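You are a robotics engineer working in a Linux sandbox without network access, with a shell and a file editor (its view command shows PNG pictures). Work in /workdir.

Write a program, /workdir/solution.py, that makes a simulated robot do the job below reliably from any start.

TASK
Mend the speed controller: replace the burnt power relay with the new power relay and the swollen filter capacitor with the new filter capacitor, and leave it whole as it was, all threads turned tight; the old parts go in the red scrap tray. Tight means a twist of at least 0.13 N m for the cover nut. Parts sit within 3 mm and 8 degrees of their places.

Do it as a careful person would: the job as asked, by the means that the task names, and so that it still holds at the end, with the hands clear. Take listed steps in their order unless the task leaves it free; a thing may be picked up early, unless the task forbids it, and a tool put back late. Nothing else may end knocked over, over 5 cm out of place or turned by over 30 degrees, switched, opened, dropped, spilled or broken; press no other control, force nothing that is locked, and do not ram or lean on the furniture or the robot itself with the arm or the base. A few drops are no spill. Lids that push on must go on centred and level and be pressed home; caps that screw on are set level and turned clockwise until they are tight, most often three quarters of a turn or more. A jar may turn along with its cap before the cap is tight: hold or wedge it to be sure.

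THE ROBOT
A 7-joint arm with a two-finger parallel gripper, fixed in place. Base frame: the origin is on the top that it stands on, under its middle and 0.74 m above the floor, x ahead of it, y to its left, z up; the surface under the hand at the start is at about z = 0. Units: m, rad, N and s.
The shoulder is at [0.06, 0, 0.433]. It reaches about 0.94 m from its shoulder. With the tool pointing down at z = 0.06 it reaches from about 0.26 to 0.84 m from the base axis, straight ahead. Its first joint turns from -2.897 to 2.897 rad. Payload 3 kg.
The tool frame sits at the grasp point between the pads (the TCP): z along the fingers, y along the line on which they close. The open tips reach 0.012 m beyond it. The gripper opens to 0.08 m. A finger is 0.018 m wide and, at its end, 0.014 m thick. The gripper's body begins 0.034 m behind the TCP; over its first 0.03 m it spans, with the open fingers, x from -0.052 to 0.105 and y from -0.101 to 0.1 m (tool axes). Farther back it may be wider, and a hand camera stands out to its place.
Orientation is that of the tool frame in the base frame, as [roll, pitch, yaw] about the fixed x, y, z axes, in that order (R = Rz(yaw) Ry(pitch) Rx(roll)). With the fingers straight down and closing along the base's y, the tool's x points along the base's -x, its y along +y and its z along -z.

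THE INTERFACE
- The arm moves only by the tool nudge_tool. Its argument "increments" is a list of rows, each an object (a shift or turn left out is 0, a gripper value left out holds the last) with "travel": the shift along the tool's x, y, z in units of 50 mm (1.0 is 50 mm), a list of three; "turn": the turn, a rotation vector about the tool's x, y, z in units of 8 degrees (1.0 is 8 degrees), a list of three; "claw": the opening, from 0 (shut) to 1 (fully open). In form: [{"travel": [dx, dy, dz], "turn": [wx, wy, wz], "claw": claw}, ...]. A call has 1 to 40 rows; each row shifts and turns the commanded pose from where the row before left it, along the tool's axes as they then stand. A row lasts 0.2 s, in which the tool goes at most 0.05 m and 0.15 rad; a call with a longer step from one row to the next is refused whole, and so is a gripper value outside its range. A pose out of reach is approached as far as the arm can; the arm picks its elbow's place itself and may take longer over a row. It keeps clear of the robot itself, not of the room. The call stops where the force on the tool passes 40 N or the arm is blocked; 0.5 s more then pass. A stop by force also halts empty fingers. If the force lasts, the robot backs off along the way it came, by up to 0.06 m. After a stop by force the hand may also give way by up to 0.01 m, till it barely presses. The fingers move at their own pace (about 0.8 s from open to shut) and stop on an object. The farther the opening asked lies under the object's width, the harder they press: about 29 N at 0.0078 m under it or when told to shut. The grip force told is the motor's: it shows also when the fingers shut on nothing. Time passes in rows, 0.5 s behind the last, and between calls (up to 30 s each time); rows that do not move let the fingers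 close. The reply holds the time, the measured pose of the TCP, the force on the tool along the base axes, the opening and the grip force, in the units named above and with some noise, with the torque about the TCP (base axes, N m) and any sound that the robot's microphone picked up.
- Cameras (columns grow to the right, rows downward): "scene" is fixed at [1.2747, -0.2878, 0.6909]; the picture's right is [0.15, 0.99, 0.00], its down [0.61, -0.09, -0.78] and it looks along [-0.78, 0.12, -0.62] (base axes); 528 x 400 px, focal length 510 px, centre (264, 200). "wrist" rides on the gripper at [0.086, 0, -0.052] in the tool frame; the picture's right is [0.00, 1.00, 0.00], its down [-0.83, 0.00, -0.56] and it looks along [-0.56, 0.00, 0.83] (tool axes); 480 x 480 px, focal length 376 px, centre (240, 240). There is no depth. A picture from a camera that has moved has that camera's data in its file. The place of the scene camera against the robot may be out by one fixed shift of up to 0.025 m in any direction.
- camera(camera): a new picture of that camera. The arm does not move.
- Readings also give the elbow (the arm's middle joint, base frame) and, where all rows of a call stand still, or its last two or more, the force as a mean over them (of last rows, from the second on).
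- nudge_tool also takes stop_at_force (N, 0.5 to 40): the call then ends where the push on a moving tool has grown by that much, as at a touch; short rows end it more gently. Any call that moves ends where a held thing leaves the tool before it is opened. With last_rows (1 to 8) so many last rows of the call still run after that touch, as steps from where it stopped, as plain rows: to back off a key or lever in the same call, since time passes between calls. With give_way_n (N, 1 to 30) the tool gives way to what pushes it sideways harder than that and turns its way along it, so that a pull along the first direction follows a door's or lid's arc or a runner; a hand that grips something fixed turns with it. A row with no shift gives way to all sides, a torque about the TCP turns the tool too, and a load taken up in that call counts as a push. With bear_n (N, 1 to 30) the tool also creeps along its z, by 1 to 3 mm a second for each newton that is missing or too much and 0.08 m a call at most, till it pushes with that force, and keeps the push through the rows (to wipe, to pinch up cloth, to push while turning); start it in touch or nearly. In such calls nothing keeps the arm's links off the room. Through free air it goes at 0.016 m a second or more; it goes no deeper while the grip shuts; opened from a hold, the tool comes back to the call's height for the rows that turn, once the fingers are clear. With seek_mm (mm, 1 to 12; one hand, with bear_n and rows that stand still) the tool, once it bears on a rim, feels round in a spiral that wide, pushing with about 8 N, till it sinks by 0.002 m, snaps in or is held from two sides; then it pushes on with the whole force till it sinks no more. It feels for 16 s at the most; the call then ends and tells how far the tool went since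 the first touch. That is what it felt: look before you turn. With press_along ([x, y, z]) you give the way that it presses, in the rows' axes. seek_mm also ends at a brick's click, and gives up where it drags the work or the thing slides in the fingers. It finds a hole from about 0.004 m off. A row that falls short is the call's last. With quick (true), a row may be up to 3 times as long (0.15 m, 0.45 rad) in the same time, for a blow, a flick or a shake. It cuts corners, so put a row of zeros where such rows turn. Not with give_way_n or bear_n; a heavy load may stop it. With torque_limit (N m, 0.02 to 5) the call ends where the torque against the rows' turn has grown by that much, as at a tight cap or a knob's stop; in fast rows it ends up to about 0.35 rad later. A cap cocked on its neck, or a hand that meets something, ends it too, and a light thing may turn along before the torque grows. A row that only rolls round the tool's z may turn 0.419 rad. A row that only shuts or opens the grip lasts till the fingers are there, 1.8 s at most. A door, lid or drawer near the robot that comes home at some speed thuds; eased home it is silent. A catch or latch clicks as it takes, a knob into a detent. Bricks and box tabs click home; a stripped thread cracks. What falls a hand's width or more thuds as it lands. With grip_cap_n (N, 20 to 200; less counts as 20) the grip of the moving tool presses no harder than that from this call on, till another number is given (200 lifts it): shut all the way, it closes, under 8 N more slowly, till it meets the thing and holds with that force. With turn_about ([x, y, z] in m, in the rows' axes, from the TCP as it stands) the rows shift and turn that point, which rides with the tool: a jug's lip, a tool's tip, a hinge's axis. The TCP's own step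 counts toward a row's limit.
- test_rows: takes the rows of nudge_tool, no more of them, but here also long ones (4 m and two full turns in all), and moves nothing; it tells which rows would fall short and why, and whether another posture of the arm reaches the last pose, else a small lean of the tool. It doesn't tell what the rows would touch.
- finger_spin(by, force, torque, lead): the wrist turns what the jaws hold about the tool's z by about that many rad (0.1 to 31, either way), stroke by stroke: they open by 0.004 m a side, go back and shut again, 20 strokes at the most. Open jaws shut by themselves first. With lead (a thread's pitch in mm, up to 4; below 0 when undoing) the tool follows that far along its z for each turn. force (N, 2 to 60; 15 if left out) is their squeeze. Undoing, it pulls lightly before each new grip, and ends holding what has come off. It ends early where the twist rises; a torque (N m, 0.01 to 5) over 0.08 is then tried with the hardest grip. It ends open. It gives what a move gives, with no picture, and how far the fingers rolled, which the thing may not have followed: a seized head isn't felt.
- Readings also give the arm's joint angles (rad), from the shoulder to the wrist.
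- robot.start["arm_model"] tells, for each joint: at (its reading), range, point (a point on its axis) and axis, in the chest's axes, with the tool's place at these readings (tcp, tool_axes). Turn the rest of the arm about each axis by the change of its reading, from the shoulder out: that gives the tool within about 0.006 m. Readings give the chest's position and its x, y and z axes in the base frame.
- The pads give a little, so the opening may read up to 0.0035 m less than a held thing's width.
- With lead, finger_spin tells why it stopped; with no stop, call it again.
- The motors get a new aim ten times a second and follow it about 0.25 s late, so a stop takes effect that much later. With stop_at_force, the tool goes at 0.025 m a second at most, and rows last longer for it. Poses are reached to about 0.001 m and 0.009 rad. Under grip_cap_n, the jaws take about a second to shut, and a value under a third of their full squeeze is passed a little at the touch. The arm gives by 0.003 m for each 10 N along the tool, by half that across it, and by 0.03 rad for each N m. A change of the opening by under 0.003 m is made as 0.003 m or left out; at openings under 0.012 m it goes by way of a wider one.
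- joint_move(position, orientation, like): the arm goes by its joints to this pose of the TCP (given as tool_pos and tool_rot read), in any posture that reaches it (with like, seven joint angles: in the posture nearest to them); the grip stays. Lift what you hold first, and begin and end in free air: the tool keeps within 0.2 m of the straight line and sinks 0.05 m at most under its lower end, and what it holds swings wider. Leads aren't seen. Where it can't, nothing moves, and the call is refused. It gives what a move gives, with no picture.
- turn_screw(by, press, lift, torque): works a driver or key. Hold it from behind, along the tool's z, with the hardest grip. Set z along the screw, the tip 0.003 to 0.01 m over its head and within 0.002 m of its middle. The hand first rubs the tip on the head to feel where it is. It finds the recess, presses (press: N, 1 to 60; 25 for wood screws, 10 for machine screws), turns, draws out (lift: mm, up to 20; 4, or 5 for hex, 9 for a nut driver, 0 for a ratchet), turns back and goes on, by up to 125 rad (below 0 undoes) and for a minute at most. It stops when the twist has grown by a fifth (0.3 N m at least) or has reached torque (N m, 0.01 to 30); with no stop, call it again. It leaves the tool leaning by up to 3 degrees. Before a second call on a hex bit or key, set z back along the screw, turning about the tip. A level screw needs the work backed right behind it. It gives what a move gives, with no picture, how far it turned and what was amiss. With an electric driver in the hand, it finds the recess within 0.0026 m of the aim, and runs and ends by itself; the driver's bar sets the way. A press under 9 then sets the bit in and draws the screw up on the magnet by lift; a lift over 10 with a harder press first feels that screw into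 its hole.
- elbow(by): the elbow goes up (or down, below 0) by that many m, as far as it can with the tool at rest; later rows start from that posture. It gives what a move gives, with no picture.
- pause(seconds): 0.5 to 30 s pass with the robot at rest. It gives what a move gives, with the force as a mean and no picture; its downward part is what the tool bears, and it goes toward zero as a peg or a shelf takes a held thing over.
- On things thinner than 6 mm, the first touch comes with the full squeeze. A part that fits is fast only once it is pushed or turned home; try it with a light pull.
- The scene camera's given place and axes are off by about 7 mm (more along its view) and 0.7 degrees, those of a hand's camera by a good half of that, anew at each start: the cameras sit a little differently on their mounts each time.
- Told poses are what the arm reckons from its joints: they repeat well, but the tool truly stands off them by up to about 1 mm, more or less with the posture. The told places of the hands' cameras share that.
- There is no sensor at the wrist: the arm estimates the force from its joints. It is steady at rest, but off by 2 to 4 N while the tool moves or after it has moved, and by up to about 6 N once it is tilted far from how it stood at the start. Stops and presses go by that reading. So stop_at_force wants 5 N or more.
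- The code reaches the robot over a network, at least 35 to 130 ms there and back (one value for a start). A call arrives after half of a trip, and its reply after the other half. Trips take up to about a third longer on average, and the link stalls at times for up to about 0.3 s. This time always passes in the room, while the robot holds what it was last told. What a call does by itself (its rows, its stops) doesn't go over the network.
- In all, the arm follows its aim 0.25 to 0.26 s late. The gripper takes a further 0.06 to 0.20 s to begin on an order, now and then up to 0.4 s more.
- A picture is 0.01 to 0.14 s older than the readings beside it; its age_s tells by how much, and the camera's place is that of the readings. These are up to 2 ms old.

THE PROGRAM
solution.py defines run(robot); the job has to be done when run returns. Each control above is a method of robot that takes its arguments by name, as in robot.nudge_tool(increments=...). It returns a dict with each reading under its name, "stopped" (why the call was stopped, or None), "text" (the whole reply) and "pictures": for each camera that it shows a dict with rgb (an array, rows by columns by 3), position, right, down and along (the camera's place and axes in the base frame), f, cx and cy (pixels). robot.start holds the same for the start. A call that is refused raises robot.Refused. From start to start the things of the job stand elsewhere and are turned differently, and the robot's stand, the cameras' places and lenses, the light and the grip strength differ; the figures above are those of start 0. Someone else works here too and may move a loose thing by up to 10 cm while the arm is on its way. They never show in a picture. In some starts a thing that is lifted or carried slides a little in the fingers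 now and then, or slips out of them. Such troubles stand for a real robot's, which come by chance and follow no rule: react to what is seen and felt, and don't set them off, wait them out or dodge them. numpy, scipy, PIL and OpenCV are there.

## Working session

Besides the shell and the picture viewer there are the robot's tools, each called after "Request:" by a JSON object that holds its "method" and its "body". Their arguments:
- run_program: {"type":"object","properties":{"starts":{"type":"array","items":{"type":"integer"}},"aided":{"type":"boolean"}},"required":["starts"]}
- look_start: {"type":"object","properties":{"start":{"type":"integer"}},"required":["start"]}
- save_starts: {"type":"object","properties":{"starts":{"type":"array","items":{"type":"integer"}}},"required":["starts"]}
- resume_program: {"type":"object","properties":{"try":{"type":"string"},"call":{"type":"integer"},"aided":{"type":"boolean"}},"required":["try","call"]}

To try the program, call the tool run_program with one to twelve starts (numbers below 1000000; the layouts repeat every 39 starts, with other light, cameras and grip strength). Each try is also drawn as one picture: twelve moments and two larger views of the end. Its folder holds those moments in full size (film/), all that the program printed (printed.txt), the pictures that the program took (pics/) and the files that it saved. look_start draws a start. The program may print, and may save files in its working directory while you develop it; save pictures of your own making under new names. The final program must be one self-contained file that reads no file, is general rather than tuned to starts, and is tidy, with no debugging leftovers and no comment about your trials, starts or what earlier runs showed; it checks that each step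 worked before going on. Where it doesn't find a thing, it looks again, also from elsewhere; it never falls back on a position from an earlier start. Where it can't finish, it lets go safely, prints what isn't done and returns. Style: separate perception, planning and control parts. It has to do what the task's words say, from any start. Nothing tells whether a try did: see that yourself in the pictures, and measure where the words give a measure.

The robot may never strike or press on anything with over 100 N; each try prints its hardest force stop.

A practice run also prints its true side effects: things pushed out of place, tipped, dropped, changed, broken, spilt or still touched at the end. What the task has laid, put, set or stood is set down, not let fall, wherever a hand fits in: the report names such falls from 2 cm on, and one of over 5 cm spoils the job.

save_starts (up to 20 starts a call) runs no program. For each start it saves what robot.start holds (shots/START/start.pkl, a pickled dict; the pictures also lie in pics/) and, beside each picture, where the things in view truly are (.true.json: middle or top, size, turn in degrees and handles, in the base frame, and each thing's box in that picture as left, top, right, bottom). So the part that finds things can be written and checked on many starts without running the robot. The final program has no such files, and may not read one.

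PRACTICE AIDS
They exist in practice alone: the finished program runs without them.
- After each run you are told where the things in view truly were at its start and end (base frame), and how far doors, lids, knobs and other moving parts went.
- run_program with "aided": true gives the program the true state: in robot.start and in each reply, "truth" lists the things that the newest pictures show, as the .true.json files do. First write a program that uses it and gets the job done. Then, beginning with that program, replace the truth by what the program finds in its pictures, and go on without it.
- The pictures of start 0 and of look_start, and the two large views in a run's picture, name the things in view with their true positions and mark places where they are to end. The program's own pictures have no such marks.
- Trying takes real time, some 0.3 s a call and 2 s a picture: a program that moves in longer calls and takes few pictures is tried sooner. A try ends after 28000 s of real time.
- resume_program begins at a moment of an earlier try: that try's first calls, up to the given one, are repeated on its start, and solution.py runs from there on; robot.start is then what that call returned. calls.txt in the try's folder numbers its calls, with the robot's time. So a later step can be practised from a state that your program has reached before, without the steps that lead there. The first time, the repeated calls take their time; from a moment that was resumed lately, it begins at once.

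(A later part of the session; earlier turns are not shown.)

View /workdir/tmp/last_065.png

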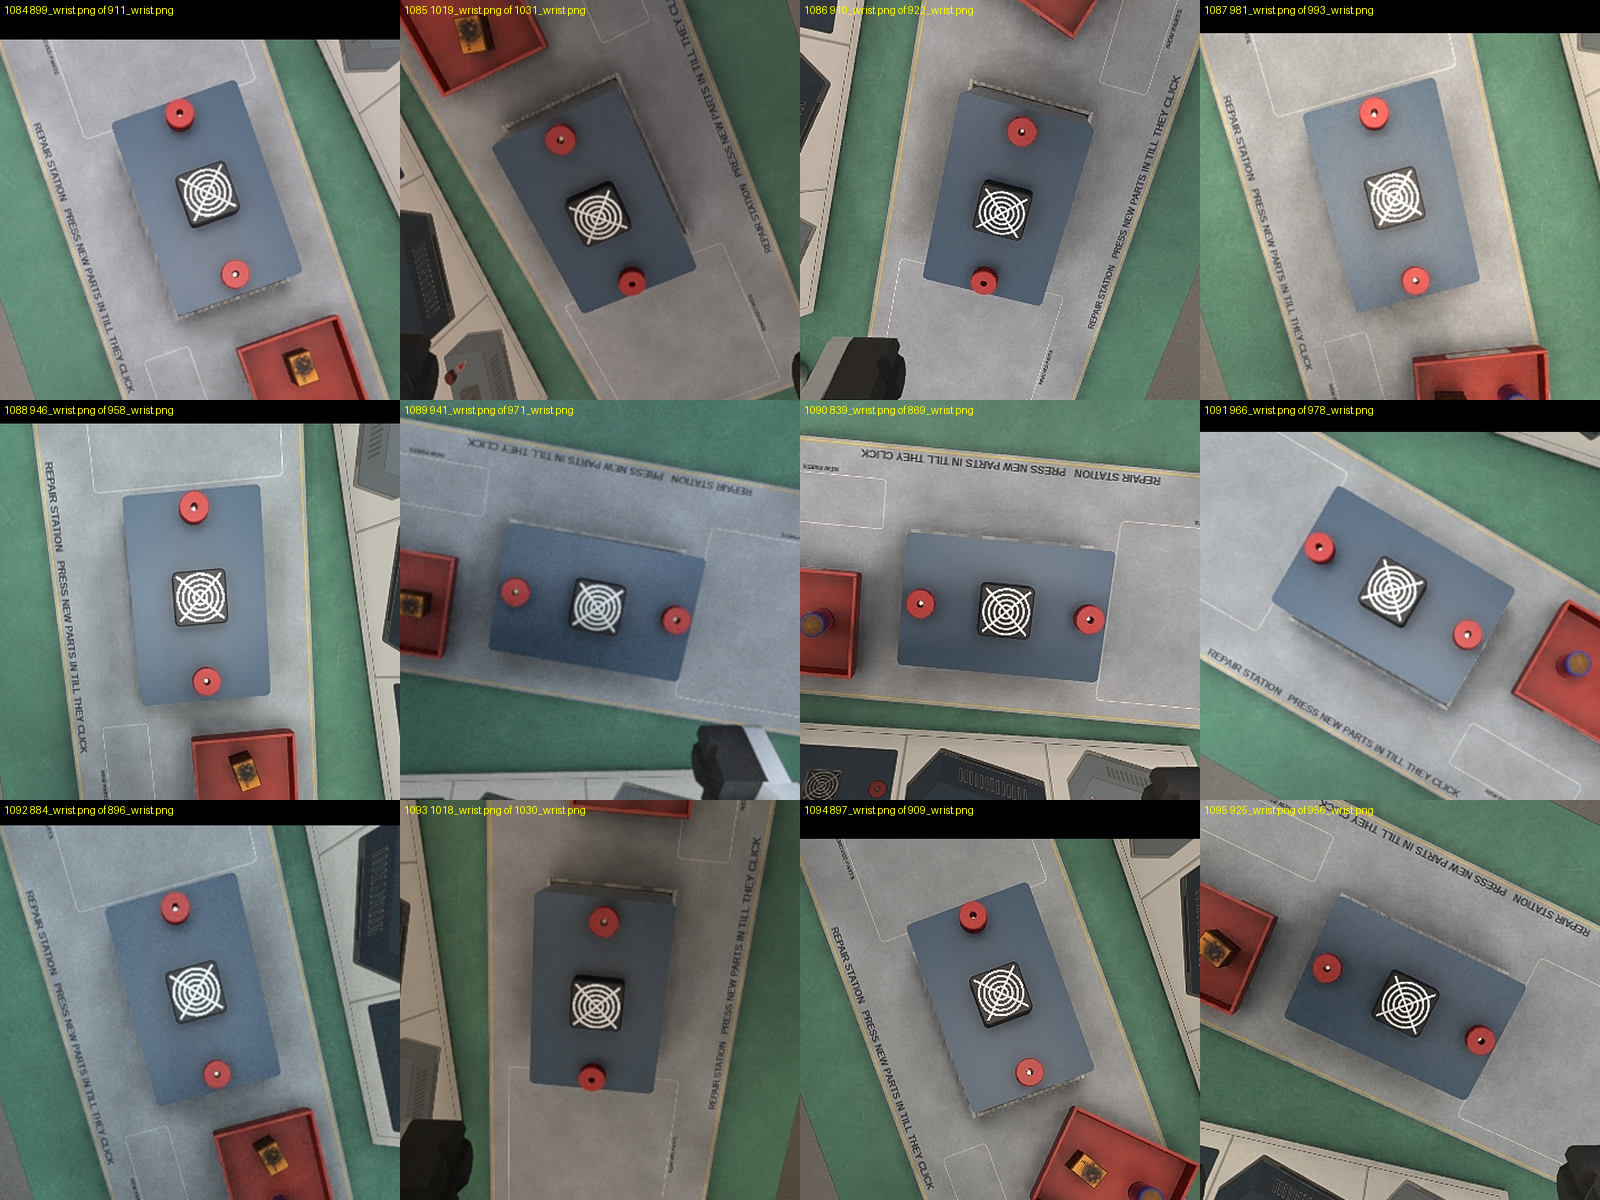

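View /workdir/tmp/board_065.png

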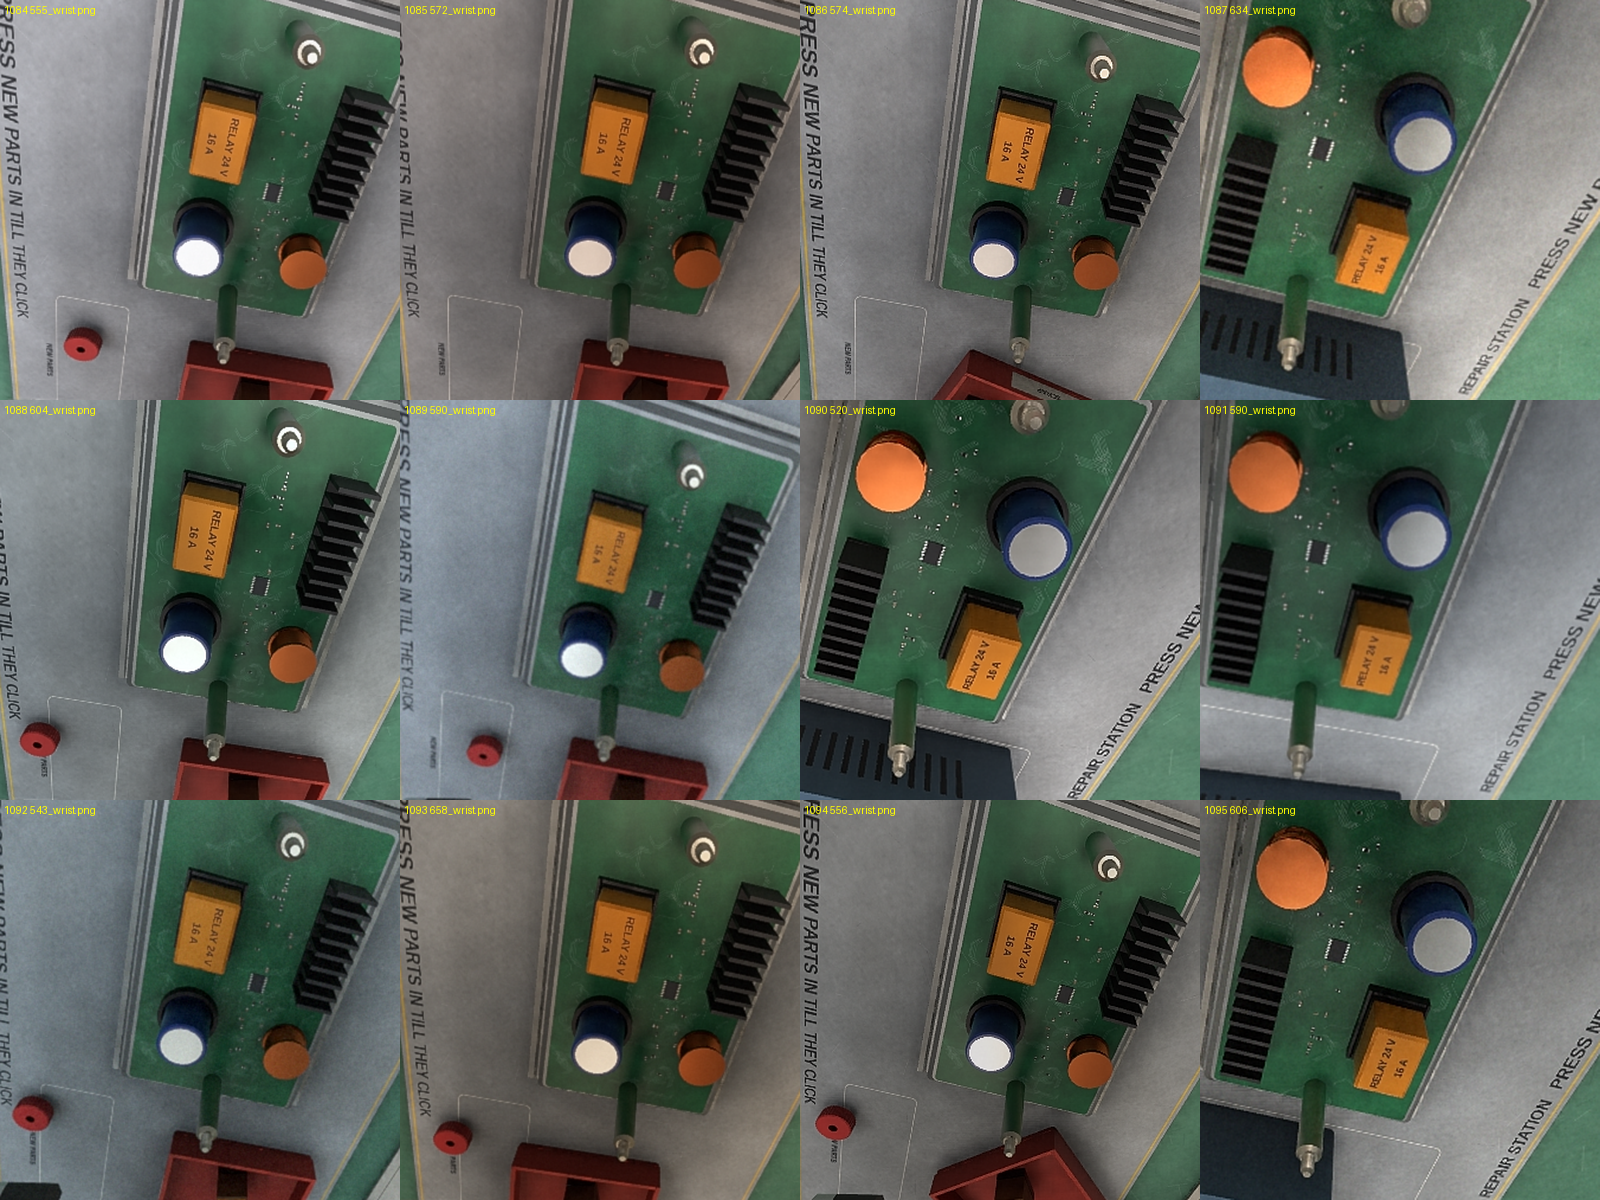

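```bash
cd /workdir && for d in $(ls -d runs/0[0-5]*_start10[0-4][0-9] | sort); do echo "$(basename $d) $(md5sum < $d/solution.py | cut -c1-6) $([ -f $d/log.txt ] && echo traced) $(tail -1 $d/printed.txt | cut -c1-40)"; done | awk '{k=substr($1,1,3)" "$2" "$3" "$4" "$5; if($0~/mended/) c[k]++; else print} END{for(k in c) print k, c[k]}' | sort; cmp solution.py tmp/final_candidate_4.py && echo final in place
```

```text
038 63e70f The controller is 12
039 63e70f The controller is 9
039_start1015 63e70f  Not done: fit the new relay; scrap the s
039_start1022 63e70f  Not done: fit the new capacitor; put the
047 328fbb The controller is 12
048 87433e traced The controller 3
048_start1029 87433e traced Not done: take off the cover; scrap the 
049 653353 traced The controller 3
059 27893d The controller is 12
final in place
```

```bash
cd /workdir && ls -d runs/039_* runs/04[0-6]_start10* 2>/dev/null; for d in runs/039_*; do echo "$(basename $d): $(wc -l < $d/calls.txt) $(tail -1 $d/printed.txt | cut -c1-60)"; done; ls -d runs/*_start10[0-4][0-9] | sed 's/.*start//' | sort -u | wc -l; ls -d runs/* | sed 's/runs.//; s/_.*//' | uniq -c | tail -32 | tr '\n' ';'
```

```text
runs/039_start1013
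runs/039_start1014
runs/039_start1015
runs/039_start1016
runs/039_start1017
runs/039_start1018
runs/039_start1019
runs/039_start1020
runs/039_start1021
runs/039_start1022
runs/039_start1023
039_start1013: 785 The controller is mended.
039_start1014: 850 The controller is mended.
039_start1015: 484 Not done: fit the new relay; scrap the swollen capacitor; fi
039_start1016: 898 The controller is mended.
039_start1017: 873 The controller is mended.
039_start1018: 1039 The controller is mended.
039_start1019: 895 The controller is mended.
039_start1020: 836 The controller is mended.
039_start1021: 862 The controller is mended.
039_start1022: 1412 Not done: fit the new capacitor; put the cover back; tighten
039_start1023: 951 The controller is mended.
49
     12 026;     12 027;     11 028;      1 029;      1 030;      1 031;     12 032;      1 033;     12 034;      1 035;      1 036;     12 037;     12 038;     11 039;      6 040;      5 041;      6 042;      4 043;     12 044;     12 045;      1 046;     12 047;      4 048;      6 049;     12 058;     12 059;      3 060;     12 061;     12 062;     12 063;      4 064;     12 065;
```

```bash
cd /workdir && for d in runs/0[0-5]*; do case $d in *_start10[0-4][0-9]) continue;; esac; if ! grep -q truth $d/solution.py 2>/dev/null || grep -q "start.get(.truth" $d/solution.py; then echo "$(basename $d) $(wc -l < $d/calls.txt) $(grep -c truth $d/solution.py) $(tail -1 $d/printed.txt | cut -c1-70)"; fi; done | awk '{r=substr($1,1,3); if(n[r]++<2) print}' | head -50
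```

```text
002_start1   
005_start27 27 0 dict_keys(['stopped', 'text', 'taken', 'truth', 'pictures']) taken
009_start27 36 0 jmove [0.7472 0.2042 0.2537] err [ 0.1  0.  -0.5] ik [ 0.2   0.68  0.0
010_start27 106 0    T [('burnt power relay', [0.634, 0.105, 0.047], 0.0, 0)]
011_start27 118 0    T [('new power relay', [0.52, 0.186, 0.022], 0.0, 0)]
012_start27 173 0    T [('new power relay', [0.516, 0.275, 0.014], -148.0, 0)]
013_start27 183 0    T [('new power relay', [0.632, 0.105, 0.054], 0.0, 4)]
015_start27 229 0    T [('cover nut', [0.458, 0.054, 0.019], -92.0, 0)]
016_start27 262 0    T [('cover nut', [0.546, 0.085, 0.083], -35.0, 0), ('cover nut', [0bash: runs/002_start1/calls.txt: No such file or directory
grep: runs/002_start1/solution.py: No such file or directory
tail: cannot open 'runs/002_start1/printed.txt' for reading: No such file or directory
```

```bash
cd /workdir && for d in runs/00[0-9]_* runs/01[0-9]_start27; do [ -f $d/calls.txt ] && echo "$(basename $d) calls $(wc -l < $d/calls.txt) lines $(wc -l < $d/solution.py) truth $(grep -c truth $d/solution.py) | $(head -1 $d/printed.txt | cut -c1-90)"; done | head -24; head -20 runs/001*/solution.py 2>/dev/null
```

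```text
004_start27 calls 2 lines 24 truth 1 | <class 'list'> [{'name': 'vented cover', 'centre': [0.61, 0.085, 0.055], 'size': [0.16, 0.
005_start27 calls 27 lines 23 truth 0 | move [0.55  0.085 0.3  ] err [ 0.  -1.  -0.3] rot [-0.21  0.   -0.09] F [-0.1, -0.8, -1.3]
006_start27 calls 42 lines 22 truth 1 | move [0.546  0.085  0.1395] err [ 0.  -0.3  0.2] rot [-0.09  0.06 -0.09] F [0.1, 2.0, -0.4
007_start27 calls 47 lines 22 truth 1 | jmove [0.546  0.085  0.1695] err [-0.3  0.6  0.6] ik [0.17 0.35 0.   2.41 0.   0.38 0.17] 
008_start27 calls 65 lines 17 truth 1 | move [0.6096 0.0852 0.2057] err [ 0.6 -0.6  0.3] rot [0. 0. 0.] F [0.2, 0.1, -3.8] o 0.039
009_start27 calls 36 lines 24 truth 0 | [1.0379 0.3204 0.7718] [-0.5811 -0.2323 -0.78  ]
010_start27 calls 106 lines 17 truth 0 | move [0.61   0.105  0.1556] err [-0.6 -0.2  0.1] rot [0. 0. 0.] F [0.1, 1.0, -2.5] o 0.079
011_start27 calls 118 lines 20 truth 0 | move [0.6099 0.1047 0.1556] err [-0.8  0.1 -0.6] rot [0. 0. 0.] F [0.1, 0.9, -2.4] o 0.079
012_start27 calls 173 lines 21 truth 0 | grip 0 0.0 19.7 [-0.6, -0.4, -2.9]
013_start27 calls 183 lines 22 truth 0 | grip 0.04 0.0399 0.1 [-0.6, -0.4, -2.6]
014_start27 calls 197 lines 25 truth 1 | jmove [0.235  0.205  0.1895] 0.12717303536593677 None
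015_start27 calls 229 lines 17 truth 0 | grip 0 0.0 18.8 [1.3, 0.2, -2.7]
016_start27 calls 262 lines 18 truth 0 |    T [('cover nut', [0.458, 0.054, 0.019], -92.0, 0), ('cover nut', [0.407, 0.051, 0.019],
```

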